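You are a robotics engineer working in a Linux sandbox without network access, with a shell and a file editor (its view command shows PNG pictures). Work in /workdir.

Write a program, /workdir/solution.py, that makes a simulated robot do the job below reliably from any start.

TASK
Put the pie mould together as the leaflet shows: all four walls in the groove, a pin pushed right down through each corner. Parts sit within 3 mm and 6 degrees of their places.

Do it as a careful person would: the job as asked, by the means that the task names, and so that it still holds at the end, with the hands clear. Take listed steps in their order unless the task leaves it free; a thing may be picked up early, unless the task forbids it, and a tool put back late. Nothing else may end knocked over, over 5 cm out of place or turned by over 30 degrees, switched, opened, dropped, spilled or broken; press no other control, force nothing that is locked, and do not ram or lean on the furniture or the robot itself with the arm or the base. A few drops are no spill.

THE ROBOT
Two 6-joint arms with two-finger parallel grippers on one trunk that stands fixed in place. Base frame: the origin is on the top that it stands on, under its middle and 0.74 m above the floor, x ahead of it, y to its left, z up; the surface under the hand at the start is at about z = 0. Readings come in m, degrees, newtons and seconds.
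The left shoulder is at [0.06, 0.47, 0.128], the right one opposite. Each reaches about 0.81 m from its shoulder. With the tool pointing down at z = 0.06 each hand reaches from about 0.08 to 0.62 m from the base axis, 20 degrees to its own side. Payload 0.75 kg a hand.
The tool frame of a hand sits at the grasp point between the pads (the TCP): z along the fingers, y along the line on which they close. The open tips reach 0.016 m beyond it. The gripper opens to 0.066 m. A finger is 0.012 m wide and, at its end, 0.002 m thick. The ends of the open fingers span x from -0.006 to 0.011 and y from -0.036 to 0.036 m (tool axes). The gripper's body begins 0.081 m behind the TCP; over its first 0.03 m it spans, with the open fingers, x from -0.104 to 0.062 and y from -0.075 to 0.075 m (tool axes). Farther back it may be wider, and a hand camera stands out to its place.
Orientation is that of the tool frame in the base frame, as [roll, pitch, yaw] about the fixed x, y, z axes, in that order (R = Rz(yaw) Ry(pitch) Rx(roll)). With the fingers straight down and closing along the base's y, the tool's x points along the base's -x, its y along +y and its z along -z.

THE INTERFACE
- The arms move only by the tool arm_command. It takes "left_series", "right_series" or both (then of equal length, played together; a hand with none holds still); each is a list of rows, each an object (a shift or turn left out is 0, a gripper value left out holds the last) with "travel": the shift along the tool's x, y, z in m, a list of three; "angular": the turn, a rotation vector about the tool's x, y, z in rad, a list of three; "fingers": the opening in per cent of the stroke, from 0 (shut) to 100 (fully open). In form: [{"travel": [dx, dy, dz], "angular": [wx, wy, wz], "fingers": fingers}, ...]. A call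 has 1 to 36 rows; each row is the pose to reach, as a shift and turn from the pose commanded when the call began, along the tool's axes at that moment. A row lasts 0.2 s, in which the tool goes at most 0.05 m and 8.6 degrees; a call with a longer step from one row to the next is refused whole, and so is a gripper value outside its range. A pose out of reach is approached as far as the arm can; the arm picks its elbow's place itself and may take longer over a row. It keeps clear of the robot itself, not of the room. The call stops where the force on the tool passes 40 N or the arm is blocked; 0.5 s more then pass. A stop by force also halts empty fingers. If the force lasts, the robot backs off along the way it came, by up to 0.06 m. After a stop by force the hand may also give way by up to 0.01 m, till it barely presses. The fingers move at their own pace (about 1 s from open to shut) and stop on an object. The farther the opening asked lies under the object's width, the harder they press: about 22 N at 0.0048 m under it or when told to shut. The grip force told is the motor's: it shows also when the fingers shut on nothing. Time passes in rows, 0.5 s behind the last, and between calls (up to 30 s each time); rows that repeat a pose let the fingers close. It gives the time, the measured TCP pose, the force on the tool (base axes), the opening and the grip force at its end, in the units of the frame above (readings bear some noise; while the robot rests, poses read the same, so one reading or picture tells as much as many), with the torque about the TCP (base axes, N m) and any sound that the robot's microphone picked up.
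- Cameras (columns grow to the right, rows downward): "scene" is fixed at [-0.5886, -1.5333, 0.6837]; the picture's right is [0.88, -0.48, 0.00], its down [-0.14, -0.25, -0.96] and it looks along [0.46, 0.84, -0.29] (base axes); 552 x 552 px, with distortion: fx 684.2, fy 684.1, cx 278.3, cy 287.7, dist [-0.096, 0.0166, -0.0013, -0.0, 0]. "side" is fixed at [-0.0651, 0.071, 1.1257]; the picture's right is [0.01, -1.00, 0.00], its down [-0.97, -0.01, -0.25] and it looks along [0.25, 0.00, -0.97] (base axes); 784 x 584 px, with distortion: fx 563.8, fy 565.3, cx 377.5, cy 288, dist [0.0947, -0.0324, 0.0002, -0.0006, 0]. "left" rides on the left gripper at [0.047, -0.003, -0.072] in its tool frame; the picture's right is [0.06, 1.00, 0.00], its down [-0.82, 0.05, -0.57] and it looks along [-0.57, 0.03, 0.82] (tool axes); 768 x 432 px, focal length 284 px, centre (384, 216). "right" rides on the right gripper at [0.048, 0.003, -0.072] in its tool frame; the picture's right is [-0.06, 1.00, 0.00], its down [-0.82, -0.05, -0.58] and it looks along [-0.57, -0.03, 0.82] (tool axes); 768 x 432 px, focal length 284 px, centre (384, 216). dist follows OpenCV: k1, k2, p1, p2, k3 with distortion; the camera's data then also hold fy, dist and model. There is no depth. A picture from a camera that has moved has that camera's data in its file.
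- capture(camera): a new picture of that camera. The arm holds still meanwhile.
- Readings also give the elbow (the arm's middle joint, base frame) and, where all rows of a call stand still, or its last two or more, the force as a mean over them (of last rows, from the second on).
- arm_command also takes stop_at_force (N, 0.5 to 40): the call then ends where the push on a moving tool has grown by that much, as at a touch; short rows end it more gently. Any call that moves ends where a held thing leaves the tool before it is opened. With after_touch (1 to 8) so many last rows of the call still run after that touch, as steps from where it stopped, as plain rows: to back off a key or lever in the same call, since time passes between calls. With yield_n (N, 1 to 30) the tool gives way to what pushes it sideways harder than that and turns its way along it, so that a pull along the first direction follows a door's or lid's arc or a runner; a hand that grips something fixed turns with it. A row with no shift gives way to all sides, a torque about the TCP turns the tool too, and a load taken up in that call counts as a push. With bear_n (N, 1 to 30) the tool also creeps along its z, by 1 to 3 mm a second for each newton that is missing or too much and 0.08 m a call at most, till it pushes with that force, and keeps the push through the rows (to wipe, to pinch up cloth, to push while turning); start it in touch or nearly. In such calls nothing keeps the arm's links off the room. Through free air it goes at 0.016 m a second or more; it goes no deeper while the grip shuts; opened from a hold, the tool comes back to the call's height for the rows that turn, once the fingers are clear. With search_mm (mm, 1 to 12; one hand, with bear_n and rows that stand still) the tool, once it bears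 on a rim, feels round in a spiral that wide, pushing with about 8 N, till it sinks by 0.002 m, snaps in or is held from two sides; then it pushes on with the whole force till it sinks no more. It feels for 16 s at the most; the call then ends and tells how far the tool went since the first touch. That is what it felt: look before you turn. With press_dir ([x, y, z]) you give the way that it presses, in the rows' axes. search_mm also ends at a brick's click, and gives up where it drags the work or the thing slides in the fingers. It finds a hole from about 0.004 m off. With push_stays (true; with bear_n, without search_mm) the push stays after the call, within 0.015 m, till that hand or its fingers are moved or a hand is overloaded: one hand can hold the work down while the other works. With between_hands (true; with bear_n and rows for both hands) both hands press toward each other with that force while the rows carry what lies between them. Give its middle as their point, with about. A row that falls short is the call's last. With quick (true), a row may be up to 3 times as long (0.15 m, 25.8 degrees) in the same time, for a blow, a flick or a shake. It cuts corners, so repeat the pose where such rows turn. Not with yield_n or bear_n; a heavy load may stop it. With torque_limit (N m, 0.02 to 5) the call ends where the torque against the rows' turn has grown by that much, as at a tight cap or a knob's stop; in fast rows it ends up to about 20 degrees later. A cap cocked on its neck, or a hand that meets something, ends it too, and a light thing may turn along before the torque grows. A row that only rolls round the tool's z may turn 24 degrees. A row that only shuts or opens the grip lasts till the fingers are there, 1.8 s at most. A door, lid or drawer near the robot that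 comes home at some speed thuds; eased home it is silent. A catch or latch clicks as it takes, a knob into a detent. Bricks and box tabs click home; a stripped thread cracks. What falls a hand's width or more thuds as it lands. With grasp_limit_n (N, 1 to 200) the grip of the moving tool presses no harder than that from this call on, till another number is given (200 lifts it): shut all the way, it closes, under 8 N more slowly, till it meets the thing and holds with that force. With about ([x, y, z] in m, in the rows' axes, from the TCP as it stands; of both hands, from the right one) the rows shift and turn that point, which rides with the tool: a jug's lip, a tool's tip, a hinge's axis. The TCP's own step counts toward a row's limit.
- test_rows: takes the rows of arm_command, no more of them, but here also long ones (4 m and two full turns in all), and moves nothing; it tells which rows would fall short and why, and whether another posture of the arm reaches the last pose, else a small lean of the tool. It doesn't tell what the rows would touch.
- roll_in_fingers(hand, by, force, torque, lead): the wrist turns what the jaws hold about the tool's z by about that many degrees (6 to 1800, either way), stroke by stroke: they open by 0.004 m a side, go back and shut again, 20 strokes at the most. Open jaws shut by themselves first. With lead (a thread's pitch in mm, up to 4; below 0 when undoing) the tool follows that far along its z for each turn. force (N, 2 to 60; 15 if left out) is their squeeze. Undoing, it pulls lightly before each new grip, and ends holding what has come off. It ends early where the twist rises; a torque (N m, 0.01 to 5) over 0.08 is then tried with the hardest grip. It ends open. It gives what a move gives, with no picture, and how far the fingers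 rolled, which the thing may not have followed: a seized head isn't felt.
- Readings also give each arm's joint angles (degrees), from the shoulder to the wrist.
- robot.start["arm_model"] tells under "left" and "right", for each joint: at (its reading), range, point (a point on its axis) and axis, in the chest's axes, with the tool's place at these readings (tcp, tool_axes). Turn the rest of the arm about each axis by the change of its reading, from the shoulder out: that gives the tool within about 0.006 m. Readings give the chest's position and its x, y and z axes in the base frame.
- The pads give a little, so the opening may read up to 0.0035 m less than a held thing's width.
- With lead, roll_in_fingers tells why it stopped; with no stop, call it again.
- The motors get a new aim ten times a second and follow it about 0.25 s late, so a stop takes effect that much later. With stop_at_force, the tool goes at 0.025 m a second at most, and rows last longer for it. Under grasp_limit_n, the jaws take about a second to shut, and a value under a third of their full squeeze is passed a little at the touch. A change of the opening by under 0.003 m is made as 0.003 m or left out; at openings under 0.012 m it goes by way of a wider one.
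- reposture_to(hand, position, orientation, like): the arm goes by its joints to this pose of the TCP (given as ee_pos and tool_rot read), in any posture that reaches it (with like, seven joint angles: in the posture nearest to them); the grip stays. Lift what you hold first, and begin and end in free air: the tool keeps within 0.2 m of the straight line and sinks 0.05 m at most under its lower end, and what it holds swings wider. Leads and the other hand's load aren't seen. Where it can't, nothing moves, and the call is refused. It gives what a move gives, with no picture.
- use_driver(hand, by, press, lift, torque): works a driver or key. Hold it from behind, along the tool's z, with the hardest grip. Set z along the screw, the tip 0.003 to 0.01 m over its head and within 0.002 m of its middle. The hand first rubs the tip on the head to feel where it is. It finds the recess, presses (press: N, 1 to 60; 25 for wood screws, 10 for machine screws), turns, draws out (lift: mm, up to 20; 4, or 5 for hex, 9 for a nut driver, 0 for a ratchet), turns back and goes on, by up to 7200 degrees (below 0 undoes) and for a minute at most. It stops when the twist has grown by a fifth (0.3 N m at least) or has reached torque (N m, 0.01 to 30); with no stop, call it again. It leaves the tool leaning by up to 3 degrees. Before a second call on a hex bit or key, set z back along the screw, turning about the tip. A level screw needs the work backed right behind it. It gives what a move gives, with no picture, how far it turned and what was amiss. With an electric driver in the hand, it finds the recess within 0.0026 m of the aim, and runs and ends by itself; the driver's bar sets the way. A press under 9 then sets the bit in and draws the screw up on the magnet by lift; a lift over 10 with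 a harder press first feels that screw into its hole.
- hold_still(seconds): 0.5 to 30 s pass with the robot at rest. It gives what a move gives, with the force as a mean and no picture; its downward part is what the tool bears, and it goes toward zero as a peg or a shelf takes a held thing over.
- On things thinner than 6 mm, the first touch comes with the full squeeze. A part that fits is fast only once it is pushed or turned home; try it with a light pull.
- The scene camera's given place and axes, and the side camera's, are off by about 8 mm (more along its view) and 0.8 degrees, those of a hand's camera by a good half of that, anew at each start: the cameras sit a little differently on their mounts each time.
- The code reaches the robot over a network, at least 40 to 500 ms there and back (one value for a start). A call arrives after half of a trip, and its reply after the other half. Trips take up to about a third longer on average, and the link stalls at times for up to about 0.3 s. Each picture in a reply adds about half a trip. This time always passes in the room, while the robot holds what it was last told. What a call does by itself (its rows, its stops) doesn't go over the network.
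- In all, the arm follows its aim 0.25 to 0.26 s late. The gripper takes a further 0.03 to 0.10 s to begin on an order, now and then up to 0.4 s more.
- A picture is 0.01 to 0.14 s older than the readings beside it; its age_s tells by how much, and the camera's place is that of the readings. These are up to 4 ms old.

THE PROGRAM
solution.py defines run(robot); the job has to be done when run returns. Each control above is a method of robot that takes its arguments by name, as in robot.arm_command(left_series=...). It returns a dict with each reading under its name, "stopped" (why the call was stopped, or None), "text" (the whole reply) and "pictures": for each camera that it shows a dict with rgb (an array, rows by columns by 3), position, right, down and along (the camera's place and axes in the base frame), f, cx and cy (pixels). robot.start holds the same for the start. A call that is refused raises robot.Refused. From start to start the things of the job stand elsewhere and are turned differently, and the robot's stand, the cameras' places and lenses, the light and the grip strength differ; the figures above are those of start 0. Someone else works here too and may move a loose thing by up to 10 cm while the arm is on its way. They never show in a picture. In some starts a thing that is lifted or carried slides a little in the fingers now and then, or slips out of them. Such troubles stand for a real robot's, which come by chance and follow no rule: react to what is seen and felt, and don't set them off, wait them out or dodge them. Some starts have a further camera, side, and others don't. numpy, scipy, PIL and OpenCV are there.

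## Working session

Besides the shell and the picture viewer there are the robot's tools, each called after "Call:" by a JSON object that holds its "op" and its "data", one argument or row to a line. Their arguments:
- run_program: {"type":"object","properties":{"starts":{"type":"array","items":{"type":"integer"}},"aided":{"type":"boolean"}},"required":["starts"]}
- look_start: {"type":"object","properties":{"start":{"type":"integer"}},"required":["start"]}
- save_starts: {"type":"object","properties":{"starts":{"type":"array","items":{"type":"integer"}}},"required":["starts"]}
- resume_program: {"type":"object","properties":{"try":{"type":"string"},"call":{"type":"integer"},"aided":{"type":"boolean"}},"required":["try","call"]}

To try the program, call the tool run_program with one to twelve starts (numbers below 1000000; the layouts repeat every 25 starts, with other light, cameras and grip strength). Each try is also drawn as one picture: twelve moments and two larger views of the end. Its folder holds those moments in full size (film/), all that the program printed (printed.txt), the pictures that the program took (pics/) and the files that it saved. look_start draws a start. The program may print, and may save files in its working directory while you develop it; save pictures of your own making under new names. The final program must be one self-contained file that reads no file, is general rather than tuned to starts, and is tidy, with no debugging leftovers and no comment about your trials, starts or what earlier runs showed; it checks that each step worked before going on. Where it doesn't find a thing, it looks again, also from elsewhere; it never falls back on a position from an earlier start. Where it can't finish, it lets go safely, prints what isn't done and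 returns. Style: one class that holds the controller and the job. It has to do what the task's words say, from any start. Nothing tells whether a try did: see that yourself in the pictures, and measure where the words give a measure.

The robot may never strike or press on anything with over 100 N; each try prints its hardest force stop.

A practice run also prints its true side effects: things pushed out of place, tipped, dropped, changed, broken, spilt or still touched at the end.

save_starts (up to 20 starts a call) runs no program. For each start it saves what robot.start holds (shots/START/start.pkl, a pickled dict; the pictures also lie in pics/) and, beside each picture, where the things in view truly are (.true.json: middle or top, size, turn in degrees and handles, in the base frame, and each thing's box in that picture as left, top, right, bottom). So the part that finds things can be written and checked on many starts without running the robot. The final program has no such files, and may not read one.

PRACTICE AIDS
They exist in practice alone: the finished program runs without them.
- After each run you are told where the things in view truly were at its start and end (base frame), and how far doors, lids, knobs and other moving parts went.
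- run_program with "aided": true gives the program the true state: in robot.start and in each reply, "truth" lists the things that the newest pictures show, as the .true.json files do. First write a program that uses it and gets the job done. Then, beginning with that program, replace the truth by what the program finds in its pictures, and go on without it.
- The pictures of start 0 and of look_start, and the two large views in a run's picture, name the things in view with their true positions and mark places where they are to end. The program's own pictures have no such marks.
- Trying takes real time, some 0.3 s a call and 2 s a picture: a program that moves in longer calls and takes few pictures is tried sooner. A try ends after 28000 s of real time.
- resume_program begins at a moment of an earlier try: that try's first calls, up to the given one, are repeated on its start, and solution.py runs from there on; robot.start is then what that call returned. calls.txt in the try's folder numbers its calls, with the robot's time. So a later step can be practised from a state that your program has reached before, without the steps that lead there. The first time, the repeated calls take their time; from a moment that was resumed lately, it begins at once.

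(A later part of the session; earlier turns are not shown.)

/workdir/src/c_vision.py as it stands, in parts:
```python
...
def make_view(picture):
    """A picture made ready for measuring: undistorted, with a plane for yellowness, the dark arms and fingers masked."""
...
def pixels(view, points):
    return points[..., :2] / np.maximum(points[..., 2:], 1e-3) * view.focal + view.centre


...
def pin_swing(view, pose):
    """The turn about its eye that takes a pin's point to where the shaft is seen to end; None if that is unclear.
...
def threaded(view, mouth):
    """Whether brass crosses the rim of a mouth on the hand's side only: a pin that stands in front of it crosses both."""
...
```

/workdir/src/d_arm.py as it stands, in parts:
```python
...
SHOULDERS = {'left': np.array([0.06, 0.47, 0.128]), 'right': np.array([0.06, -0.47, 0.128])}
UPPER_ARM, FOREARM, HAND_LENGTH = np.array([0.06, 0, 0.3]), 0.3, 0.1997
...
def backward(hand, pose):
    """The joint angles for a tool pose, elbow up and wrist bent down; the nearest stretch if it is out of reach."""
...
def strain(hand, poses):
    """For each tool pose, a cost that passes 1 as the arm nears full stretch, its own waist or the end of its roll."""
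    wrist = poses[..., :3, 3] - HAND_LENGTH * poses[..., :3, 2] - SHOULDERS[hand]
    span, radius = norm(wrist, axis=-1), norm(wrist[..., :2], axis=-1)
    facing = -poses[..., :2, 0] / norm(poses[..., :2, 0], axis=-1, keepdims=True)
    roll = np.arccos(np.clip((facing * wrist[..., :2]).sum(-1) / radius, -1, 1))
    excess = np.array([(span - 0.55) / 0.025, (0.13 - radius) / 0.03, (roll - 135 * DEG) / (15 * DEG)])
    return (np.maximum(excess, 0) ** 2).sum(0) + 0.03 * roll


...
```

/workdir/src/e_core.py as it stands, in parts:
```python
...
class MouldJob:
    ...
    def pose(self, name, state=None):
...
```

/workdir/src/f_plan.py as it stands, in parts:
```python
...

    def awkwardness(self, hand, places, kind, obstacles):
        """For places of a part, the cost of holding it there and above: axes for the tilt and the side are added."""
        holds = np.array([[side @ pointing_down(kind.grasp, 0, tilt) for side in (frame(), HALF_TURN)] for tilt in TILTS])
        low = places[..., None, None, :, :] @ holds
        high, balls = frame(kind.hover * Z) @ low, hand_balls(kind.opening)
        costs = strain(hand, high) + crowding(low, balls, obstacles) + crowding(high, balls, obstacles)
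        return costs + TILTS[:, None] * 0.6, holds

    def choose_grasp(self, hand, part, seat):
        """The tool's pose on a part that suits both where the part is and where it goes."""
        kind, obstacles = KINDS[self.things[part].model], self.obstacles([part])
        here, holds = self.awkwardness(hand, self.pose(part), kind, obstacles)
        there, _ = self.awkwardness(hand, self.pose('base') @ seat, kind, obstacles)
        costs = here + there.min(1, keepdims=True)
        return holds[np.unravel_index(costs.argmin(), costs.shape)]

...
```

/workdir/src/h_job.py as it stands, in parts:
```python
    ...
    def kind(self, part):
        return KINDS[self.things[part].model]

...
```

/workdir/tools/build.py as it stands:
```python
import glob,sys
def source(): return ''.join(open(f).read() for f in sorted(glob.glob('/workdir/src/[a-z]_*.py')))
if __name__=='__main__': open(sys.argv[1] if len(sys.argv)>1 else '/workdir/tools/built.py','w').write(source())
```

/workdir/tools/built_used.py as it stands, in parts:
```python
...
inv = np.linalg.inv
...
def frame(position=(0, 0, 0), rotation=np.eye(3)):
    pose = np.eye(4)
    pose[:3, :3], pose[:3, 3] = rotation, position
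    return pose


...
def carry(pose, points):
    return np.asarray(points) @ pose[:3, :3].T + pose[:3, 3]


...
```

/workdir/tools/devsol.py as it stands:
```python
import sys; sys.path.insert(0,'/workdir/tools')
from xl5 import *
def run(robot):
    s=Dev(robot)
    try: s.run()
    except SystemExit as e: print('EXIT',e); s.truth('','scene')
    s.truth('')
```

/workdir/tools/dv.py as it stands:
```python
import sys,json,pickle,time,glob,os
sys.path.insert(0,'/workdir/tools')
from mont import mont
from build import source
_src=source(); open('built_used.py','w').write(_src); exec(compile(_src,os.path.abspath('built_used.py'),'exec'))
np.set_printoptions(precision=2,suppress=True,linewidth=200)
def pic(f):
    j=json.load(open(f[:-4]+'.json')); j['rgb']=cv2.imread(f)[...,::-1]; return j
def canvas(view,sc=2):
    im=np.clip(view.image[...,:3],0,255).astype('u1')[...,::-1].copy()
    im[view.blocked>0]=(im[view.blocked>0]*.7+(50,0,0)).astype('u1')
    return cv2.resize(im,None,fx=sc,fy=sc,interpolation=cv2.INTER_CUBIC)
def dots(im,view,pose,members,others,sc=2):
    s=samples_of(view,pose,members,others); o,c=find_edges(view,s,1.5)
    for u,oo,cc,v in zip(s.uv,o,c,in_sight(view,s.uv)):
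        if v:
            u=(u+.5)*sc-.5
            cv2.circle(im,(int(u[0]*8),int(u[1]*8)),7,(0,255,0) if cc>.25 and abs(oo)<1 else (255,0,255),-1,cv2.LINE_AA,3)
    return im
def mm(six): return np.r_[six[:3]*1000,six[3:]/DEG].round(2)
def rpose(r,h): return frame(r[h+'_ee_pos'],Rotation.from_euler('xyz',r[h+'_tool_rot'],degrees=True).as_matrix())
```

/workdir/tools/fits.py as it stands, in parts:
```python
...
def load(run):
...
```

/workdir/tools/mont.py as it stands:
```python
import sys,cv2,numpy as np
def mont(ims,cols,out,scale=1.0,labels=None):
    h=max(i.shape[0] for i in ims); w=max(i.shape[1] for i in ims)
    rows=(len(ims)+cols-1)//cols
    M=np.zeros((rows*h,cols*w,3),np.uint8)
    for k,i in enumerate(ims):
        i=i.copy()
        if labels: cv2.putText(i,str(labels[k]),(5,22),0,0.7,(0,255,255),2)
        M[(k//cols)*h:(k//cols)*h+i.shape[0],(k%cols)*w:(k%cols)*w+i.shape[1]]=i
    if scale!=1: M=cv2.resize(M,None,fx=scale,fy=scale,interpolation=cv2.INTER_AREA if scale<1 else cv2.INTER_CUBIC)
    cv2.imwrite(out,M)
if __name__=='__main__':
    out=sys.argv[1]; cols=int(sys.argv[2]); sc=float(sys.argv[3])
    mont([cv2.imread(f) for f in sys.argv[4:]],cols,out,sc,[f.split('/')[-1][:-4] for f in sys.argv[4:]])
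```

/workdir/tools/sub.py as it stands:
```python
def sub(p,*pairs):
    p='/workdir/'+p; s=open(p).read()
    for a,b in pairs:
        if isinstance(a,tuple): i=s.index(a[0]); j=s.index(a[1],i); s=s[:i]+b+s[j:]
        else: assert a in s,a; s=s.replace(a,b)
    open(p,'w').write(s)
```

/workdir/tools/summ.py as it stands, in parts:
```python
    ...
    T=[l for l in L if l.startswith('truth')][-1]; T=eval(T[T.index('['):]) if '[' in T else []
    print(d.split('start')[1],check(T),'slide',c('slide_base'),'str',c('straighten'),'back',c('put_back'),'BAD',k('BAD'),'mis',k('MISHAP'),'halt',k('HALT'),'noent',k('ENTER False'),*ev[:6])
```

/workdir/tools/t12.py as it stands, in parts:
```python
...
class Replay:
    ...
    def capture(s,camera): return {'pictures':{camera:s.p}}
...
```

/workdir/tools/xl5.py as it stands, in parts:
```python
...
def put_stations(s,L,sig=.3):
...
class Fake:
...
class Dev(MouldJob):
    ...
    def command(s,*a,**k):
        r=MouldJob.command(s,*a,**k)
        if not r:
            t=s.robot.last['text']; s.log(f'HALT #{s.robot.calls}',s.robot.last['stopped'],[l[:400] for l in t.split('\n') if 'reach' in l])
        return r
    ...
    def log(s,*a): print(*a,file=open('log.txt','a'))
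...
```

Call:
{"op": "resume_program", "data": {
  "try": "031_start68",
  "call": 168,
  "aided": true
}}

```text
start 68: the program ran to its end; ended at 345 s after 2 calls; force stops 0; side effects: none; picture: runs/034_start68/film.png
truly, at the start (base frame, m): mould base middle [0.114, 0.137, 0.007], turned -11.0 degrees; short mould wall middle [0.093, 0.29, 0.052], turned 95.0 degrees; long mould wall middle [0.115, -0.26, 0.052], turned 63.0 degrees; short mould wall middle [0.033, 0.285, 0.052], turned 95.0 degrees; long mould wall middle [0.061, -0.232, 0.052], turned 63.0 degrees; corner pin middle [0.187, 0.284, 0.058], turned 58.0 degrees; corner pin middle [0.213, 0.321, 0.058], turned 58.0 degrees; corner pin middle [0.236, 0.36, 0.058], turned 58.0 degrees; corner pin middle [0.261, 0.401, 0.058], turned 58.0 degrees; pin block middle [0.224, 0.342, 0.018], turned 58.0 degrees; narrow rack middle [0.063, 0.287, 0.015], turned 95.0 degrees; wide rack middle [0.088, -0.246, 0.015], turned 63.0 degrees
truly, at the end (base frame, m): mould base middle [0.105, 0.096, 0.007], turned -60.0 degrees; short mould wall middle [0.153, 0.013, 0.044], turned 30.0 degrees; long mould wall middle [0.115, -0.26, 0.052], turned 62.0 degrees; short mould wall middle [0.058, 0.18, 0.044], turned 30.0 degrees; long mould wall middle [0.074, 0.079, 0.044], turned 120.0 degrees; corner pin middle [0.187, 0.284, 0.058], turned 58.0 degrees; corner pin middle [0.213, 0.321, 0.058], turned 58.0 degrees; corner pin middle [0.236, 0.36, 0.058], turned 58.0 degrees; corner pin middle [0.261, 0.401, 0.058], turned 58.0 degrees; wide rack middle [0.089, -0.246, 0.015], turned 62.0 degrees; pin block middle [0.224, 0.342, 0.018], turned 58.0 degrees; narrow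 rack middle [0.062, 0.287, 0.015], turned 95.0 degrees
None [0.0947, -0.273, 0.1464] [88.9, -41.3, 0.0, 142.2, -9.9, 62.8, 24.6] [0.2739, 0.4674, 0.3046] ["right joints allow a turn about the tool's z of: [150.0, -200.0]", 'hardest press of base, trunk or arm so far: 44 N', 'stops so far: 2']
None [0.1017, -0.2616, 0.108] [86.2, -35.6, 0.0, 147.0, -10.2, 52.2, 23.7] [0.2739, 0.4674, 0.3046] ["right joints allow a turn about the tool's z of: [150.0, -200.0]", 'hardest press of base, trunk or arm so far: 44 N', 'stops so far: 2']
```

```bash
cd /workdir; cat > solution.py <<'E'
import sys; sys.path.insert(0,'/workdir/tools')
from xl5 import *
def run(robot):
    r=robot.start
    print(r['stopped'],r['right_elbow'],[l[:400] for l in r['text'].split('\n') if not l.startswith(('left_','right_','chest','clock','truth'))][:6], list(r.keys()))
    a=[robot.capture(camera=c)['pictures'][c]['rgb'][...,::-1] for c in ('scene','side')]
    cv2.imwrite('/workdir/view/a.png',np.hstack([a[0][:552],a[1][:552]]))
E
```

```text
(no output)
```

Call:
{"op": "resume_program", "data": {
  "try": "031_start68",
  "call": 168,
  "aided": true
}}

```text
start 68: the program ran to its end; ended at 341 s after 2 calls; force stops 0; side effects: none; picture: runs/035_start68/film.png
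truly, at the start (base frame, m): mould base middle [0.114, 0.137, 0.007], turned -11.0 degrees; short mould wall middle [0.093, 0.29, 0.052], turned 95.0 degrees; long mould wall middle [0.115, -0.26, 0.052], turned 63.0 degrees; short mould wall middle [0.033, 0.285, 0.052], turned 95.0 degrees; long mould wall middle [0.061, -0.232, 0.052], turned 63.0 degrees; corner pin middle [0.187, 0.284, 0.058], turned 58.0 degrees; corner pin middle [0.213, 0.321, 0.058], turned 58.0 degrees; corner pin middle [0.236, 0.36, 0.058], turned 58.0 degrees; corner pin middle [0.261, 0.401, 0.058], turned 58.0 degrees; pin block middle [0.224, 0.342, 0.018], turned 58.0 degrees; narrow rack middle [0.063, 0.287, 0.015], turned 95.0 degrees; wide rack middle [0.088, -0.246, 0.015], turned 63.0 degrees
truly, at the end (base frame, m): mould base middle [0.105, 0.096, 0.007], turned -60.0 degrees; short mould wall middle [0.153, 0.013, 0.044], turned 30.0 degrees; long mould wall middle [0.115, -0.26, 0.052], turned 62.0 degrees; short mould wall middle [0.058, 0.18, 0.044], turned 30.0 degrees; long mould wall middle [0.074, 0.079, 0.044], turned 120.0 degrees; corner pin middle [0.187, 0.284, 0.058], turned 58.0 degrees; corner pin middle [0.213, 0.321, 0.058], turned 58.0 degrees; corner pin middle [0.236, 0.36, 0.058], turned 58.0 degrees; corner pin middle [0.261, 0.401, 0.058], turned 58.0 degrees; wide rack middle [0.089, -0.246, 0.015], turned 62.0 degrees; pin block middle [0.224, 0.342, 0.018], turned 58.0 degrees; narrow rack middle [0.062, 0.287, 0.015], turned 95.0 degrees
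stopped in row 6 (right hand): the arm was blocked (upper arm on something outside); the commanded pose is now the measured one [0.064, -0.6389, 0.383] ["right joints allow a turn about the tool's z of: [150.0, -200.0]", 'the right upper arm leant on something, up to 44 N', 'hardest press of base, trunk or arm so far: 44 N', 'stops so far: 2', 'stopped in row 6 (right hand): the arm was blocked (upper arm on something outside); the commanded pose is now the measured one'] ['stopped', 'text', 'clock', 'left_ee_pos', 'left_tool_rot', 'left_force', 'left_torque', 'left_width', 'left_grip_force', 'left_joint angles', 'left_elbow', 'right_ee_pos', 'right_tool_rot', 'right_force', 'right_torque', 'right_width', 'right_grip_force', 'right_joint angles', 'right_elbow', "right joints allow a turn about the tool's z of", 'the right upper arm leant on something, up to 44 N', 'chest position', 'chest axes', 'hardest press of base, trunk or arm so far', 'stops so far', 'stopped in row 6 (right hand)', 'truth', 'pictures', 'arm_model']
```

View /workdir/view/a.png

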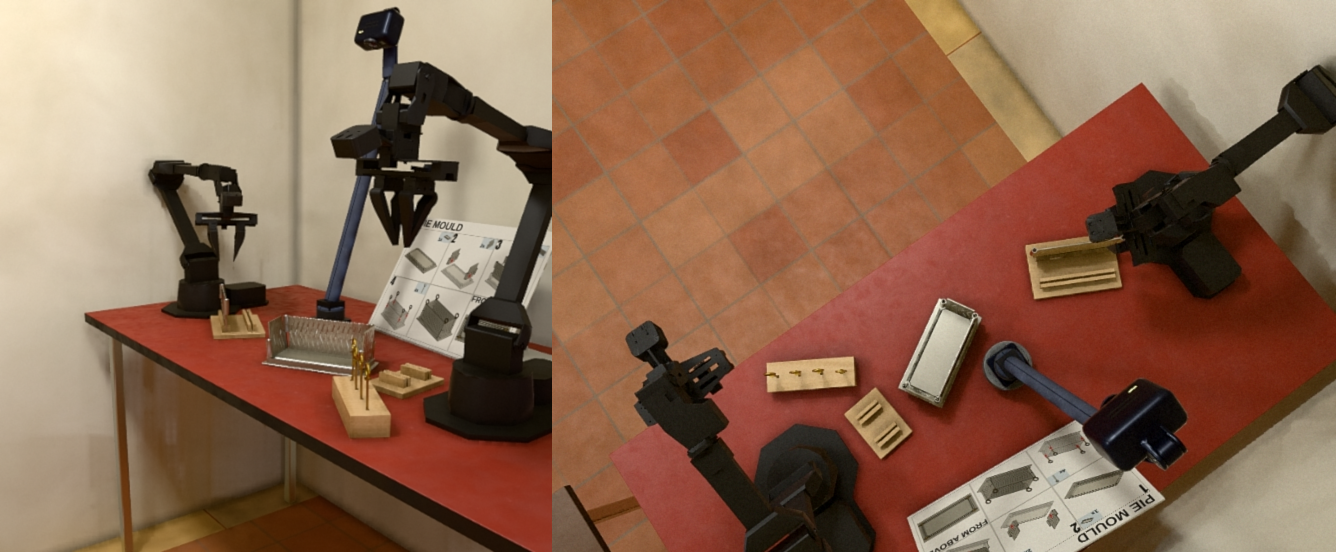

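```bash
cd /workdir/tools; cat > t44.py <<'E'
from dv import *
# side views warped onto the floor plane (z=-0.74) and the table plane, base axes; grid lines at |y|=0.6,0.7 x=-0.4
ims=[];labs=[]
for i in range(25):
    st=pickle.load(open(f'/workdir/shots/{i}/start.pkl','rb'))
    v=make_view(st['pictures']['side']); back=inv(v.pose)
    xs,ys=np.meshgrid(np.linspace(0.9,-0.9,180),np.linspace(1.2,-1.2,240),indexing='ij')
    P=carry(back,np.dstack([xs,ys,0*xs-.74])); uv=pixels(v,P).astype('f4')
    im=cv2.remap(v.image[...,:3],uv[...,0],uv[...,1],cv2.INTER_AREA)[...,::-1].clip(0,255).astype('u1').copy()
    for y in (.7,-.7): im[::4,int((1.2-y)*100)]=(0,255,0)
    im[130,::4]=(0,255,0)
    ims.append(im); labs.append(str(i))
mont(ims,5,'/workdir/view/a.png',1.25,labs)
E
python t44.py
```

```text
(no output)
```

View /workdir/view/a.png

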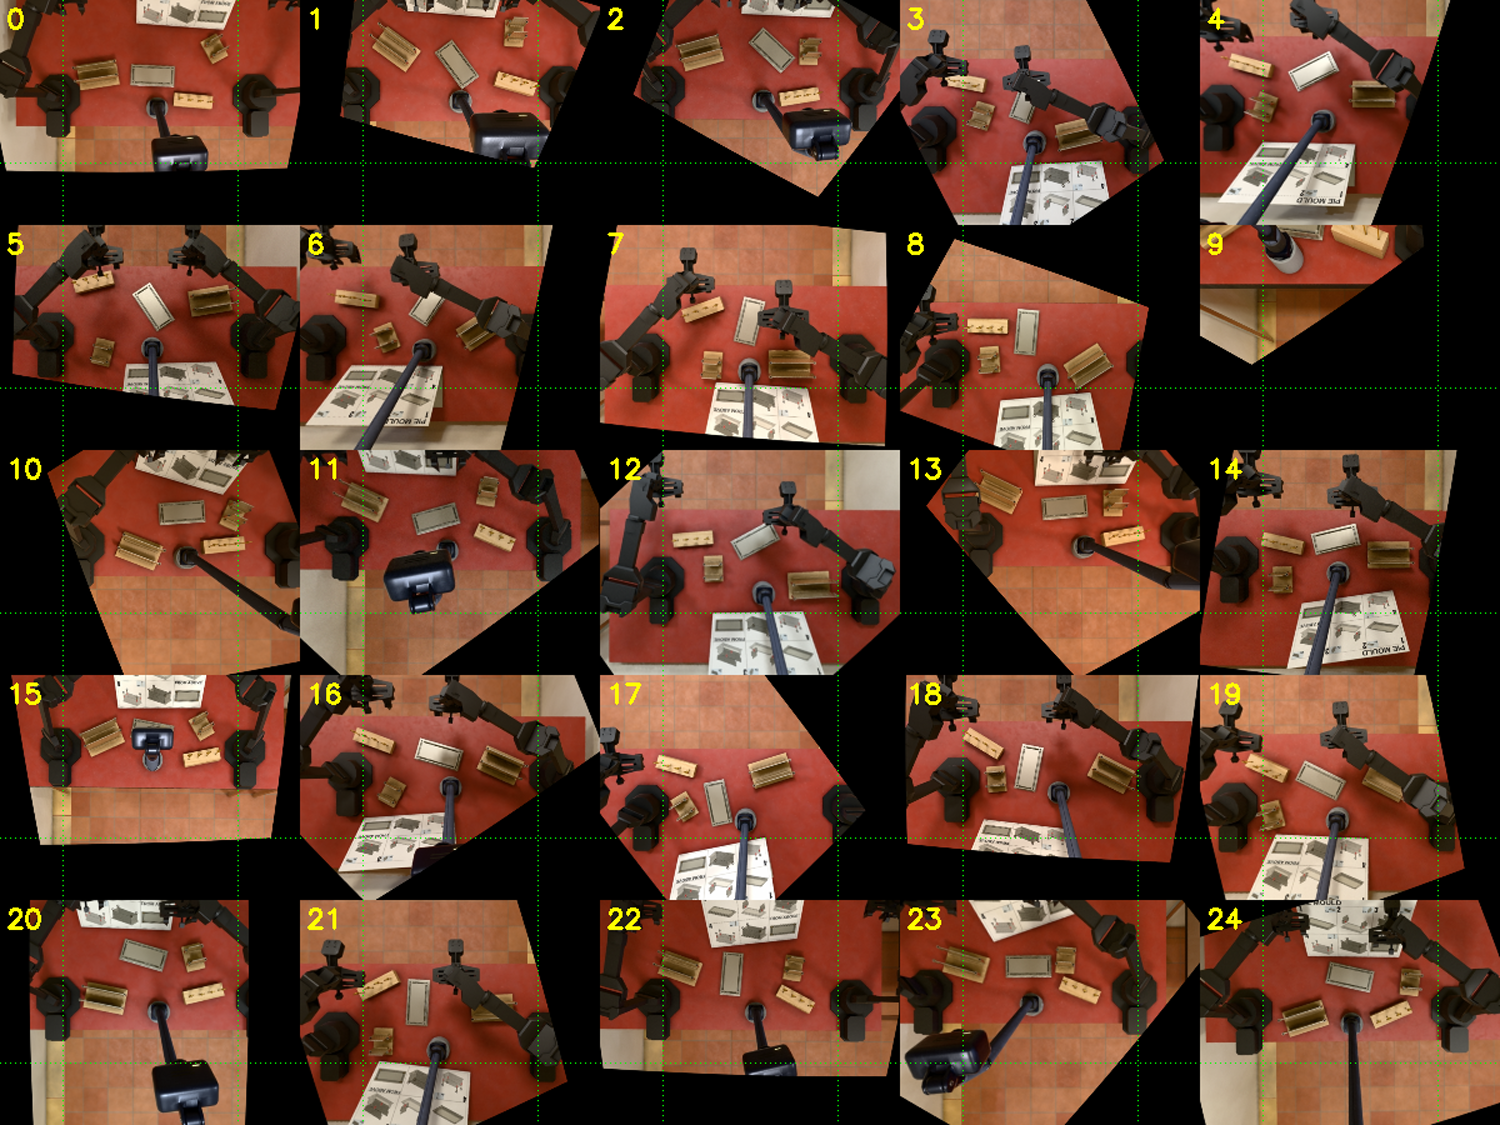

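```bash
cd /workdir; cat > /tmp/e4.py <<'E'
import sys; sys.path.insert(0,'/workdir/tools')
from sub import sub
sub('src/d_arm.py',
('''"""For each tool pose, a cost that passes 1 as the arm nears full stretch, its own waist or the end of its roll."""''',
'''"""For each tool pose, a cost that passes 1 near full stretch, the waist or the roll's end, or with the elbow far out."""'''),
("    excess = np.array([(span - 0.55) / 0.025, (0.13 - radius) / 0.03, (roll - 135 * DEG) / (15 * DEG)])\n",
'''    opening = np.arccos(np.clip((span ** 2 + UPPER_ARM @ UPPER_ARM - FOREARM ** 2) / (2 * span * norm(UPPER_ARM)), -1, 1))
    lean = np.arctan2(radius, wrist[..., 2]) - opening - math.atan2(UPPER_ARM[0], UPPER_ARM[2])
    elbow = np.abs(SHOULDERS[hand][1] + UPPER_ARM[2] * np.sin(lean) * wrist[..., 1] / radius)
    excess = np.array([(span - 0.55) / 0.025, (0.13 - radius) / 0.03, (roll - 135 * DEG) / (15 * DEG), (elbow - 0.62) / 0.02])
'''))
sub('src/f_plan.py',
("def awkwardness(self, hand, places, kind, obstacles):","def awkwardness(self, hand, places, kind, obstacles, hover=None):"),
("frame(kind.hover * Z) @ low","frame((hover or kind.hover) * Z) @ low"),
("self.awkwardness(hand, self.pose(part), kind, obstacles)","self.awkwardness(hand, self.pose(part), kind, obstacles, 0.105)"))
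sub('tools/xl5.py',("        if not r:\n            t=","""        q=s.arms[a[0]].q; s.elbow=max(getattr(s,'elbow',0),abs(SHOULDERS[a[0]][1]+.3*math.sin(q[1])*math.sin(q[0])))
        if 'leant' in s.robot.last['text']: s.log('LEANT',[l for l in s.robot.last['text'].split('\\n') if 'leant' in l])
        if not r:
            t="""))
open('tools/devsol.py','a').write("    s.log(f'ELBOW {s.elbow:.3f}')\n")
sub('tools/summ.py',("'noent',k('ENTER False'),","'noent',k('ENTER False'),'leant',k('LEANT'),*[l[6:] for l in L if l.startswith('ELBOW')],"))
E
python /tmp/e4.py; cp tools/devsol.py solution.py; cd tools; cat t10.py | head -30; cat > t45.py <<'E'
from xl5 import *
for L in range(25):
    s=Dev(Fake(L)); put_stations(s,L); out=[]
    for m,k in KINDS.items():
        h=s.hands[m]; e=[]
        for i,seat in enumerate(k.seats):
            p=f'{m} {i}'; g=s.choose_grasp(h,p,seat); q=backward(h,frame(.105*Z)@s.pose(p)@g); e.append(abs(SHOULDERS[h][1]+.3*math.sin(q[1])*math.sin(q[0])))
        out.append(round(max(e),3))
    print(L,out,end='; ')
E
python t45.py
```

```text
from xl5 import *
for L in range(25):
    s=MouldJob(Fake(L)); put_stations(s,L); t=time.time(); b=s.pose('base')
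    c0=s.site_costs(b[None])[0]; p=s.plan_slide()
    o=f'{L:2d} {mm(np.r_[b[:2,3],0,0,0,yaw_of(b)])[[0,1,5]]} c {c0:.1f}'
    if p:
        e=p[2][-1]; o+=f' -> {p[0]} {mm(np.r_[e[:2,3],0,0,0,yaw_of(e)])[[0,1,5]]} c {s.site_costs(e[None])[0]:.1f} mid {(p[2][10][:2,3]*1000).round()}'
        s.attach('base',None,e,STATION_ERROR*.1)
    for m,k in KINDS.items():
        h=s.hand_for(k.store); o+=' |'
        for i,seat in enumerate(k.seats):
            g=s.choose_grasp(h,f'{m} {i}',seat); tilt=math.degrees(math.acos(-g[2,2]))
            ti=round(tilt/10); c=s.awkwardness(h,s.pose(f'{m} {i}'),k,s.obstacles([f'{m} {i}']))[0][ti].min()
            o+=f' {tilt:.0f}:{c:.1f}'
    print(o,f'{time.time()-t:.1f}s')
b=s.pose('leaflet'); print(carry(b,np.array([[0,-.1485,0],[0,.1485,0]])))
0 [np.float64(0.526), np.float64(0.642), np.float64(0.61)]; 1 [np.float64(0.497), np.float64(0.536), np.float64(0.663)]; 2 [np.float64(0.521), np.float64(0.597), np.float64(0.611)]; 3 [np.float64(0.601), np.float64(0.596), np.float64(0.522)]; 4 [np.float64(0.626), np.float64(0.616), np.float64(0.544)]; 5 [np.float64(0.567), np.float64(0.576), np.float64(0.518)]; 6 [np.float64(0.568), np.float64(0.596), np.float64(0.549)]; 7 [np.float64(0.553), np.float64(0.583), np.float64(0.556)]; 8 [np.float64(0.614), np.float64(0.619), np.float64(0.553)]; 9 [np.float64(0.545), np.float64(0.623), np.float64(0.629)]; 10 [np.float64(0.592), np.float64(0.609), np.float64(0.652)]; 11 [np.float64(0.522), np.float64(0.499), np.float64(0.612)]; 12 [np.float64(0.615), np.float64(0.612), np.float64(0.541)]; 13 [np.float64(0.53), np.float64(0.574), np.float64(0.663)]; 14 [np.float64(0.592), np.float64(0.625), np.float64(0.613)]; 15 [np.float64(0.582), np.float64(0.637), np.float64(0.639)]; 16 [np.float64(0.597), np.float64(0.624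), np.float64(0.576)]; 17 [np.float64(0.621), np.float64(0.518), np.float64(0.534)]; 18 [np.float64(0.632), np.float64(0.645), np.float64(0.576)]; 19 [np.float64(0.649), np.float64(0.62), np.float64(0.55)]; 20 [np.float64(0.512), np.float64(0.648), np.float64(0.602)]; 21 [np.float64(0.604), np.float64(0.619), np.float64(0.538)]; 22 [np.float64(0.555), np.float64(0.53), np.float64(0.618)]; 23 [np.float64(0.512), np.float64(0.604), np.float64(0.648)]; 24 [np.float64(0.624), np.float64(0.616), np.float64(0.646)]; 
```

```bash
cd /workdir
cat solution.py
```

```text
import sys; sys.path.insert(0,'/workdir/tools')
from xl5 import *
def run(robot):
    s=Dev(robot)
    try: s.run()
    except SystemExit as e: print('EXIT',e); s.truth('','scene')
    s.truth('')
    s.log(f'ELBOW {s.elbow:.3f}')
```

Call:
{"op": "run_program", "data": {
  "starts": [75,76,77,78,79,80,81,82,83,84,85,86],
  "aided": true
}}

```text
start 75: the program ran to its end; ended at 779 s after 433 calls; force stops 0; side effects: none; picture: runs/036_start75/film.png
truly, at the start (base frame, m): mould base middle [0.159, 0.019, 0.007], turned 88.0 degrees; short mould wall middle [0.26, -0.29, 0.052], turned -61.0 degrees; long mould wall middle [0.132, 0.275, 0.052], turned -81.0 degrees; short mould wall middle [0.312, -0.261, 0.052], turned -61.0 degrees; long mould wall middle [0.191, 0.285, 0.052], turned -81.0 degrees; corner pin middle [0.042, -0.1, 0.058], turned -95.0 degrees; corner pin middle [0.035, -0.145, 0.058], turned -95.0 degrees; corner pin middle [0.031, -0.19, 0.058], turned -95.0 degrees; corner pin middle [0.027, -0.237, 0.058], turned -95.0 degrees; wide rack middle [0.161, 0.28, 0.015], turned -81.0 degrees; narrow rack middle [0.286, -0.276, 0.015], turned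 -61.0 degrees; leaflet middle [0.491, -0.119, 0.133], turned -94.0 degrees
truly, at the end (base frame, m): mould base middle [0.165, -0.06, 0.007], turned 88.0 degrees; short mould wall middle [0.169, 0.032, 0.044], turned 177.0 degrees; long mould wall middle [0.128, -0.058, 0.044], turned -92.0 degrees; short mould wall middle [0.162, -0.152, 0.044], turned 177.0 degrees; long mould wall middle [0.202, -0.062, 0.044], turned -92.0 degrees; corner pin middle [0.124, -0.149, 0.058], turned -92.0 degrees; corner pin middle [0.206, 0.03, 0.058], turned -92.0 degrees; corner pin middle [0.199, -0.154, 0.058], turned -92.0 degrees; corner pin middle [0.132, 0.035, 0.058], turned -92.0 degrees; narrow rack middle [0.284, -0.277, 0.015], turned -62.0 degrees; wide rack middle [0.16, 0.28, 0.015], turned -81.0 degrees
Setback: the pin block has been moved.
Setback: the mouth of the corner is not to be seen.
Setback: the mouth of the corner is not to be seen.
The mould is together.

start 76: the program ran to its end; ended at 933 s after 485 calls; force stops 0; side effects: none; picture: runs/036_start76/film.png
truly, at the start (base frame, m): mould base middle [0.175, 0.012, 0.007], turned 36.0 degrees; short mould wall middle [0.285, -0.249, 0.052], turned -93.0 degrees; long mould wall middle [0.221, 0.307, 0.052], turned -127.0 degrees; short mould wall middle [0.345, -0.252, 0.052], turned -93.0 degrees; long mould wall middle [0.27, 0.271, 0.052], turned -127.0 degrees; corner pin middle [0.1, -0.183, 0.058], turned -106.0 degrees; corner pin middle [0.085, -0.225, 0.058], turned -106.0 degrees; corner pin middle [0.072, -0.268, 0.058], turned -106.0 degrees; corner pin middle [0.058, -0.314, 0.058], turned -106.0 degrees; narrow rack middle [0.315, -0.25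, 0.015], turned -93.0 degrees; leaflet middle [0.502, 0.038, 0.133], turned -95.0 degrees; wide rack middle [0.246, 0.289, 0.015], turned -127.0 degrees; pin block middle [0.079, -0.248, 0.018], turned -106.0 degrees
truly, at the end (base frame, m): mould base middle [0.142, -0.033, 0.007], turned 54.0 degrees; short mould wall middle [0.196, 0.042, 0.044], turned -36.0 degrees; long mould wall middle [0.113, -0.011, 0.044], turned -126.0 degrees; short mould wall middle [0.088, -0.108, 0.044], turned -36.0 degrees; long mould wall middle [0.172, -0.055, 0.044], turned -126.0 degrees; corner pin middle [0.059, -0.085, 0.058], turned -126.0 degrees; corner pin middle [0.225, 0.019, 0.058], turned -125.0 degrees; corner pin middle [0.118, -0.129, 0.058], turned -125.0 degrees; corner pin middle [0.167, 0.064, 0.058], turned 54.0 degrees; wide rack middle [0.244, 0.29, 0.015], turned -126.0 degrees; narrow rack middle [0.314, -0.251, 0.015], turned -94.0 degrees; pin block middle [0.079, -0.25, 0.018], turned -107.0 degrees
The mould is together.

start 77: the program ran to its end; ended at 870 s after 460 calls; force stops 0; side effects: none; picture: runs/036_start77/film.png
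truly, at the start (base frame, m): mould base middle [0.244, -0.044, 0.007], turned 47.0 degrees; short mould wall middle [0.206, -0.215, 0.052], turned -91.0 degrees; long mould wall middle [0.195, 0.281, 0.052], turned -74.0 degrees; short mould wall middle [0.266, -0.216, 0.052], turned -91.0 degrees; long mould wall middle [0.253, 0.297, 0.052], turned -74.0 degrees; corner pin middle [0.011, -0.099, 0.058], turned -80.0 degrees; corner pin middle [0.016, -0.144, 0.058], turned -80.0 degrees; corner pin middle [0.024, -0.188, 0.058], turned -80.0 degrees; corner pin middle [0.032, -0.235, 0.058], turned -80.0 degrees; leaflet middle [0.504, -0.111, 0.133], turned -92.0 degrees; wide rack middle [0.224, 0.289, 0.015], turned -74.0 degrees; narrow rack middle [0.236, -0.215, 0.015], turned -91.0 degrees; pin block middle [0.021, -0.167, 0.018], turned -80.0 degrees
truly, at the end (base frame, m): mould base middle [0.188, -0.054, 0.007], turned 45.0 degrees; short mould wall middle [0.254, 0.01, 0.044], turned -45.0 degrees; long mould wall middle [0.163, -0.028, 0.044], turned -135.0 degrees; short mould wall middle [0.124, -0.119, 0.044], turned -46.0 degrees; long mould wall middle [0.215, -0.08, 0.044], turned -135.0 degrees; corner pin middle [0.098, -0.093, 0.058], turned -135.0 degrees; corner pin middle [0.281, -0.016, 0.058], turned -134.0 degrees; corner pin middle [0.15, -0.145, 0.058], turned -136.0 degrees; corner pin middle [0.229, 0.037, 0.058], turned -135.0 degrees; wide rack middle [0.223, 0.289, 0.015], turned -74.0 degrees; narrow rack middle [0.235, -0.216, 0.015], turned -91.0 degrees
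Setback: the base is not where it was.
The mould is together.

start 78: the program ran to its end; ended at 722 s after 393 calls; force stops 0; side effects: none; picture: runs/036_start78/film.png
truly, at the start (base frame, m): mould base middle [0.195, 0.041, 0.007], turned -21.0 degrees; short mould wall middle [0.148, 0.237, 0.052], turned 73.0 degrees; long mould wall middle [0.067, -0.19, 0.052], turned 103.0 degrees; short mould wall middle [0.091, 0.255, 0.052], turned 73.0 degrees; long mould wall middle [0.009, -0.203, 0.052], turned 103.0 degrees; corner pin middle [0.263, 0.25, 0.058], turned 79.0 degrees; corner pin middle [0.274, 0.294, 0.058], turned 79.0 degrees; corner pin middle [0.283, 0.338, 0.058], turned 79.0 degrees; corner pin middle [0.292, 0.385, 0.058], turned 79.0 degrees; pin block middle [0.278, 0.318, 0.018], turned 79.0 degrees; narrow rack middle [0.12, 0.246, 0.015], turned 73.0 degrees; wide rack middle [0.038, -0.196, 0.015], turned 103.0 degrees
truly, at the end (base frame, m): mould base middle [0.159, 0.056, 0.007], turned -59.0 degrees; short mould wall middle [0.207, -0.023, 0.044], turned 30.0 degrees; long mould wall middle [0.191, 0.074, 0.044], turned 121.0 degrees; short mould wall middle [0.112, 0.135, 0.044], turned 31.0 degrees; long mould wall middle [0.127, 0.037, 0.044], turned 121.0 degrees; corner pin middle [0.08, 0.116, 0.058], turned 121.0 degrees; corner pin middle [0.239, -0.004, 0.058], turned 121.0 degrees; corner pin middle [0.144, 0.153, 0.058], turned 121.0 degrees; corner pin middle [0.175, -0.041, 0.058], turned 121.0 degrees; pin block middle [0.277, 0.319, 0.018], turned 78.0 degrees; narrow rack middle [0.117, 0.247, 0.015], turned 73.0 degrees
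The mould is together.

start 79: the program ran to its end; ended at 264 s after 155 calls; force stops 0; side effects: none; picture: runs/036_start79/film.png
truly, at the start (base frame, m): mould base middle [0.224, 0.051, 0.007], turned -63.0 degrees; short mould wall middle [0.089, 0.261, 0.052], turned 70.0 degrees; long mould wall middle [0.151, -0.222, 0.052], turned 90.0 degrees; short mould wall middle [0.032, 0.282, 0.052], turned 70.0 degrees; long mould wall middle [0.091, -0.221, 0.052], turned 90.0 degrees; corner pin middle [0.226, 0.257, 0.058], turned 75.0 degrees; corner pin middle [0.241, 0.299, 0.058], turned 75.0 degrees; corner pin middle [0.253, 0.343, 0.058], turned 75.0 degrees; corner pin middle [0.266, 0.389, 0.058], turned 75.0 degrees; pin block middle [0.246, 0.323, 0.018], turned 75.0 degrees; wide rack middle [0.121, -0.221, 0.015], turned 90.0 degrees; narrow rack middle [0.061, 0.271, 0.015], turned 70.0 degrees
truly, at the end (base frame, m): mould base middle [0.188, 0.063, 0.007], turned -72.0 degrees; short mould wall middle [0.217, 0.422, 0.024], turned -30.0 degrees; long mould wall middle [0.151, -0.222, 0.052], turned 90.0 degrees; short mould wall middle [0.16, 0.15, 0.044], turned 17.0 degrees; long mould wall middle [0.091, -0.221, 0.052], turned 90.0 degrees; corner pin middle [0.226, 0.257, 0.058], turned 75.0 degrees; corner pin middle [0.241, 0.299, 0.058], turned 75.0 degrees; corner pin middle [0.253, 0.343, 0.058], turned 74.0 degrees; corner pin middle [0.266, 0.389, 0.058], turned 74.0 degrees; pin block middle [0.246, 0.323, 0.018], turned 74.0 degrees; narrow rack middle [0.059, 0.272, 0.015], turned 69.0 degrees; wide rack middle [0.121, -0.221, 0.015], turned 90.0 degrees
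Setback: short wall 2 has slipped out of the fingers.
Setback: short wall 2 has slipped out of the fingers.
Setback: short wall 2 is not in its place in the narrow rack.
Setback: short wall 2 is not in its place in the narrow rack.
Setback: short wall 2 is not in its place in the narrow rack.
Setback: short wall 2 is not in its place in the narrow rack.
Setback: short wall 2 is not in its place in the narrow rack.
Setback: short wall 2 is not in its place in the narrow rack.
Setback: short wall 2 is not in its place in the narrow rack.
Not finished: a short wall could not be put in.

start 80: the program ran to its end; ended at 941 s after 495 calls; force stops 0; side effects: none; picture: runs/036_start80/film.png
truly, at the start (base frame, m): mould base middle [0.191, -0.005, 0.007], turned 34.0 degrees; short mould wall middle [0.007, 0.223, 0.052], turned 77.0 degrees; long mould wall middle [0.25, -0.264, 0.052], turned 100.0 degrees; short mould wall middle [-0.051, 0.237, 0.052], turned 77.0 degrees; long mould wall middle [0.191, -0.274, 0.052], turned 100.0 degrees; corner pin middle [0.32, 0.203, 0.058], turned 105.0 degrees; corner pin middle [0.311, 0.248, 0.058], turned 105.0 degrees; corner pin middle [0.3, 0.291, 0.058], turned 105.0 degrees; corner pin middle [0.288, 0.337, 0.058], turned 105.0 degrees; wide rack middle [0.221, -0.269, 0.015], turned 100.0 degrees; pin block middle [0.304, 0.27, 0.018], turned 105.0 degrees; narrow rack middle [-0.022, 0.23, 0.015], turned 77.0 degrees
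truly, at the end (base frame, m): mould base middle [0.206, 0.042, 0.007], turned 53.0 degrees; short mould wall middle [0.15, -0.029, 0.044], turned 143.0 degrees; long mould wall middle [0.236, 0.021, 0.044], turned 53.0 degrees; short mould wall middle [0.261, 0.116, 0.044], turned 143.0 degrees; long mould wall middle [0.177, 0.066, 0.044], turned 53.0 degrees; corner pin middle [0.232, 0.139, 0.058], turned 52.0 degrees; corner pin middle [0.18, -0.052, 0.058], turned 54.0 degrees; corner pin middle [0.29, 0.094, 0.058], turned 52.0 degrees; corner pin middle [0.121, -0.007, 0.058], turned 53.0 degrees; pin block middle [0.303, 0.271, 0.018], turned 105.0 degrees; wide rack middle [0.219, -0.27, 0.015], turned 99.0 degrees
The mould is together.

start 81: the program ran to its end; ended at 807 s after 452 calls; force stops 0; side effects: none; picture: runs/036_start81/film.png
truly, at the start (base frame, m): mould base middle [0.22, -0.022, 0.007], turned -34.0 degrees; short mould wall middle [0.085, 0.186, 0.052], turned 111.0 degrees; long mould wall middle [0.119, -0.235, 0.052], turned 123.0 degrees; short mould wall middle [0.029, 0.164, 0.052], turned 111.0 degrees; long mould wall middle [0.069, -0.268, 0.052], turned 123.0 degrees; corner pin middle [0.223, 0.236, 0.058], turned 82.0 degrees; corner pin middle [0.232, 0.28, 0.058], turned 82.0 degrees; corner pin middle [0.238, 0.325, 0.058], turned 82.0 degrees; corner pin middle [0.244, 0.372, 0.058], turned 82.0 degrees; pin block middle [0.234, 0.304, 0.018], turned 82.0 degrees; narrow rack middle [0.057, 0.175, 0.015], turned 111.0 degrees; wide rack middle [0.094, -0.251, 0.015], turned 123.0 degrees
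truly, at the end (base frame, m): mould base middle [0.167, 0.031, 0.007], turned -53.0 degrees; short mould wall middle [0.224, -0.043, 0.044], turned 37.0 degrees; long mould wall middle [0.197, 0.053, 0.044], turned 127.0 degrees; short mould wall middle [0.112, 0.104, 0.044], turned 37.0 degrees; long mould wall middle [0.138, 0.008, 0.044], turned -53.0 degrees; corner pin middle [0.083, 0.081, 0.058], turned 128.0 degrees; corner pin middle [0.253, -0.021, 0.058], turned 128.0 degrees; corner pin middle [0.142, 0.126, 0.058], turned 128.0 degrees; corner pin middle [0.194, -0.066, 0.058], turned 128.0 degrees; pin block middle [0.232, 0.305, 0.018], turned 82.0 degrees; wide rack middle [0.091, -0.253, 0.015], turned 123.0 degrees
The mould is together.

start 82: the program ran to its end; ended at 778 s after 401 calls; force stops 0; side effects: none; picture: runs/036_start82/film.png
truly, at the start (base frame, m): mould base middle [0.219, 0.001, 0.007], turned 167.0 degrees; short mould wall middle [0.05, 0.167, 0.052], turned 86.0 degrees; long mould wall middle [0.057, -0.182, 0.052], turned 90.0 degrees; short mould wall middle [-0.01, 0.171, 0.052], turned 86.0 degrees; long mould wall middle [-0.003, -0.182, 0.052], turned 90.0 degrees; corner pin middle [0.297, 0.144, 0.058], turned 110.0 degrees; corner pin middle [0.284, 0.187, 0.058], turned 110.0 degrees; corner pin middle [0.269, 0.229, 0.058], turned 110.0 degrees; corner pin middle [0.252, 0.274, 0.058], turned 110.0 degrees; pin block middle [0.275, 0.209, 0.018], turned 110.0 degrees; wide rack middle [0.027, -0.182, 0.015], turned 90.0 degrees; narrow rack middle [0.02, 0.169, 0.015], turned 86.0 degrees
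truly, at the end (base frame, m): mould base middle [0.186, 0.061, 0.007], turned 108.0 degrees; short mould wall middle [0.215, -0.026, 0.044], turned 19.0 degrees; long mould wall middle [0.221, 0.073, 0.044], turned 109.0 degrees; short mould wall middle [0.157, 0.148, 0.044], turned 19.0 degrees; long mould wall middle [0.151, 0.049, 0.044], turned 109.0 degrees; corner pin middle [0.122, 0.136, 0.058], turned 108.0 degrees; corner pin middle [0.25, -0.014, 0.058], turned 108.0 degrees; corner pin middle [0.192, 0.16, 0.058], turned 109.0 degrees; corner pin middle [0.18, -0.039, 0.058], turned 108.0 degrees; pin block middle [0.274, 0.211, 0.018], turned 109.0 degrees
The mould is together.

start 83: the program ran to its end; ended at 823 s after 438 calls; force stops 0; side effects: none; picture: runs/036_start83/film.png
truly, at the start (base frame, m): mould base middle [0.197, 0.101, 0.007], turned -5.0 degrees; short mould wall middle [0.1, 0.272, 0.052], turned 95.0 degrees; long mould wall middle [0.072, -0.167, 0.052], turned 123.0 degrees; short mould wall middle [0.041, 0.267, 0.052], turned 95.0 degrees; long mould wall middle [0.022, -0.2, 0.052], turned 123.0 degrees; corner pin middle [0.227, 0.207, 0.058], turned 89.0 degrees; corner pin middle [0.231, 0.252, 0.058], turned 89.0 degrees; corner pin middle [0.232, 0.297, 0.058], turned 89.0 degrees; corner pin middle [0.232, 0.344, 0.058], turned 89.0 degrees; pin block middle [0.23, 0.276, 0.018], turned 89.0 degrees; wide rack middle [0.047, -0.183, 0.015], turned 123.0 degrees; narrow rack middle [0.07, 0.269, 0.015], turned 95.0 degrees
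truly, at the end (base frame, m): mould base middle [0.184, 0.061, 0.007], turned 26.0 degrees; short mould wall middle [0.268, 0.1, 0.044], turned 115.0 degrees; long mould wall middle [0.169, 0.094, 0.044], turned 26.0 degrees; short mould wall middle [0.101, 0.022, 0.044], turned 116.0 degrees; long mould wall middle [0.201, 0.028, 0.044], turned 26.0 degrees; corner pin middle [0.117, -0.012, 0.058], turned 26.0 degrees; corner pin middle [0.252, 0.135, 0.058], turned -154.0 degrees; corner pin middle [0.086, 0.055, 0.058], turned 26.0 degrees; corner pin middle [0.283, 0.067, 0.058], turned -154.0 degrees; pin block middle [0.229, 0.278, 0.018], turned 89.0 degrees; narrow rack middle [0.07, 0.269, 0.015], turned 95.0 degrees
The mould is together.

start 84: the program ran to its end; ended at 687 s after 394 calls; force stops 0; side effects: none; picture: runs/036_start84/film.png
truly, at the start (base frame, m): mould base middle [0.129, -0.018, 0.007], turned -97.0 degrees; short mould wall middle [0.222, -0.275, 0.052], turned -99.0 degrees; long mould wall middle [0.111, 0.23, 0.052], turned -56.0 degrees; short mould wall middle [0.281, -0.285, 0.052], turned -99.0 degrees; long mould wall middle [0.161, 0.263, 0.052], turned -56.0 degrees; corner pin middle [0.089, -0.19, 0.058], turned -112.0 degrees; corner pin middle [0.07, -0.231, 0.058], turned -112.0 degrees; corner pin middle [0.053, -0.272, 0.058], turned -112.0 degrees; corner pin middle [0.035, -0.317, 0.058], turned -112.0 degrees; leaflet middle [0.475, -0.05, 0.133], turned -102.0 degrees; narrow rack middle [0.252, -0.28, 0.015], turned -99.0 degrees; wide rack middle [0.136, 0.247, 0.015], turned -56.0 degrees; pin block middle [0.062, -0.253, 0.018], turned -112.0 degrees
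truly, at the end (base frame, m): mould base middle [0.143, -0.044, 0.007], turned -98.0 degrees; short mould wall middle [0.156, 0.047, 0.044], turned 171.0 degrees; long mould wall middle [0.106, -0.038, 0.044], turned -98.0 degrees; short mould wall middle [0.13, -0.135, 0.044], turned 171.0 degrees; long mould wall middle [0.18, -0.05, 0.044], turned -98.0 degrees; corner pin middle [0.094, -0.129, 0.058], turned -98.0 degrees; corner pin middle [0.193, 0.041, 0.058], turned -98.0 degrees; corner pin middle [0.166, -0.14, 0.058], turned -98.0 degrees; corner pin middle [0.12, 0.053, 0.058], turned 82.0 degrees; narrow rack middle [0.251, -0.28, 0.015], turned -100.0 degrees; wide rack middle [0.136, 0.247, 0.015], turned -56.0 degrees; pin block middle [0.062, -0.256, 0.018], turned -112.0 degrees
The mould is together.

start 85: the program ran to its end; ended at 747 s after 385 calls; force stops 0; side effects: none; picture: runs/036_start85/film.png
truly, at the start (base frame, m): mould base middle [0.209, 0.012, 0.007], turned -86.0 degrees; short mould wall middle [0.167, -0.207, 0.052], turned -115.0 degrees; long mould wall middle [0.003, 0.22, 0.052], turned -111.0 degrees; short mould wall middle [0.221, -0.232, 0.052], turned -115.0 degrees; long mould wall middle [0.059, 0.198, 0.052], turned -111.0 degrees; corner pin middle [0.049, -0.097, 0.058], turned -84.0 degrees; corner pin middle [0.052, -0.142, 0.058], turned -84.0 degrees; corner pin middle [0.056, -0.187, 0.058], turned -84.0 degrees; corner pin middle [0.062, -0.235, 0.058], turned -84.0 degrees; leaflet middle [0.443, -0.001, 0.133], turned -107.0 degrees; narrow rack middle [0.194, -0.219, 0.015], turned -115.0 degrees; pin block middle [0.056, -0.166, 0.018], turned -84.0 degrees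; wide rack middle [0.031, 0.209, 0.015], turned -111.0 degrees
truly, at the end (base frame, m): mould base middle [0.174, -0.031, 0.007], turned -57.0 degrees; short mould wall middle [0.125, 0.047, 0.044], turned -147.0 degrees; long mould wall middle [0.143, -0.05, 0.044], turned -57.0 degrees; short mould wall middle [0.225, -0.107, 0.044], turned -147.0 degrees; long mould wall middle [0.205, -0.01, 0.044], turned -57.0 degrees; corner pin middle [0.193, -0.127, 0.058], turned -57.0 degrees; corner pin middle [0.155, 0.068, 0.058], turned -57.0 degrees; corner pin middle [0.255, -0.087, 0.058], turned -58.0 degrees; corner pin middle [0.093, 0.028, 0.058], turned -57.0 degrees; narrow rack middle [0.194, -0.219, 0.015], turned -115.0 degrees
The mould is together.

start 86: the program ran to its end; ended at 1007 s after 520 calls; force stops 0; side effects: none; picture: runs/036_start86/film.png
truly, at the start (base frame, m): mould base middle [0.154, 0.055, 0.007], turned -74.0 degrees; short mould wall middle [0.246, -0.178, 0.052], turned -100.0 degrees; long mould wall middle [0.201, 0.399, 0.052], turned -114.0 degrees; short mould wall middle [0.305, -0.188, 0.052], turned -100.0 degrees; long mould wall middle [0.256, 0.374, 0.052], turned -114.0 degrees; corner pin middle [0.091, -0.152, 0.058], turned -113.0 degrees; corner pin middle [0.071, -0.192, 0.058], turned -113.0 degrees; corner pin middle [0.053, -0.234, 0.058], turned -113.0 degrees; corner pin middle [0.034, -0.278, 0.058], turned -113.0 degrees; leaflet middle [0.459, 0.169, 0.133], turned -92.0 degrees; wide rack middle [0.228, 0.386, 0.015], turned -114.0 degrees; narrow rack middle [0.275, -0.183, 0.015], turned -100.0 degrees
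truly, at the end (base frame, m): mould base middle [0.164, -0.014, 0.007], turned -71.0 degrees; short mould wall middle [0.135, 0.073, 0.044], turned -161.0 degrees; long mould wall middle [0.129, -0.026, 0.044], turned -71.0 degrees; short mould wall middle [0.194, -0.101, 0.044], turned -162.0 degrees; long mould wall middle [0.199, -0.003, 0.044], turned -71.0 degrees; corner pin middle [0.159, -0.113, 0.058], turned -72.0 degrees; corner pin middle [0.17, 0.083, 0.058], turned -71.0 degrees; corner pin middle [0.229, -0.09, 0.058], turned -71.0 degrees; corner pin middle [0.099, 0.061, 0.058], turned 110.0 degrees; wide rack middle [0.228, 0.386, 0.015], turned -114.0 degrees; leaflet middle [0.459, 0.169, 0.133], turned -92.0 degrees; narrow rack middle [0.272, -0.183, 0.015], turned -100.0 degrees; pin block middle [0.061, -0.216, 0.018], turned -113.0 degrees
Setback: long wall 1 does not go down into the groove.
Setback: long wall 1 does not go down into the groove.
The mould is together.
```

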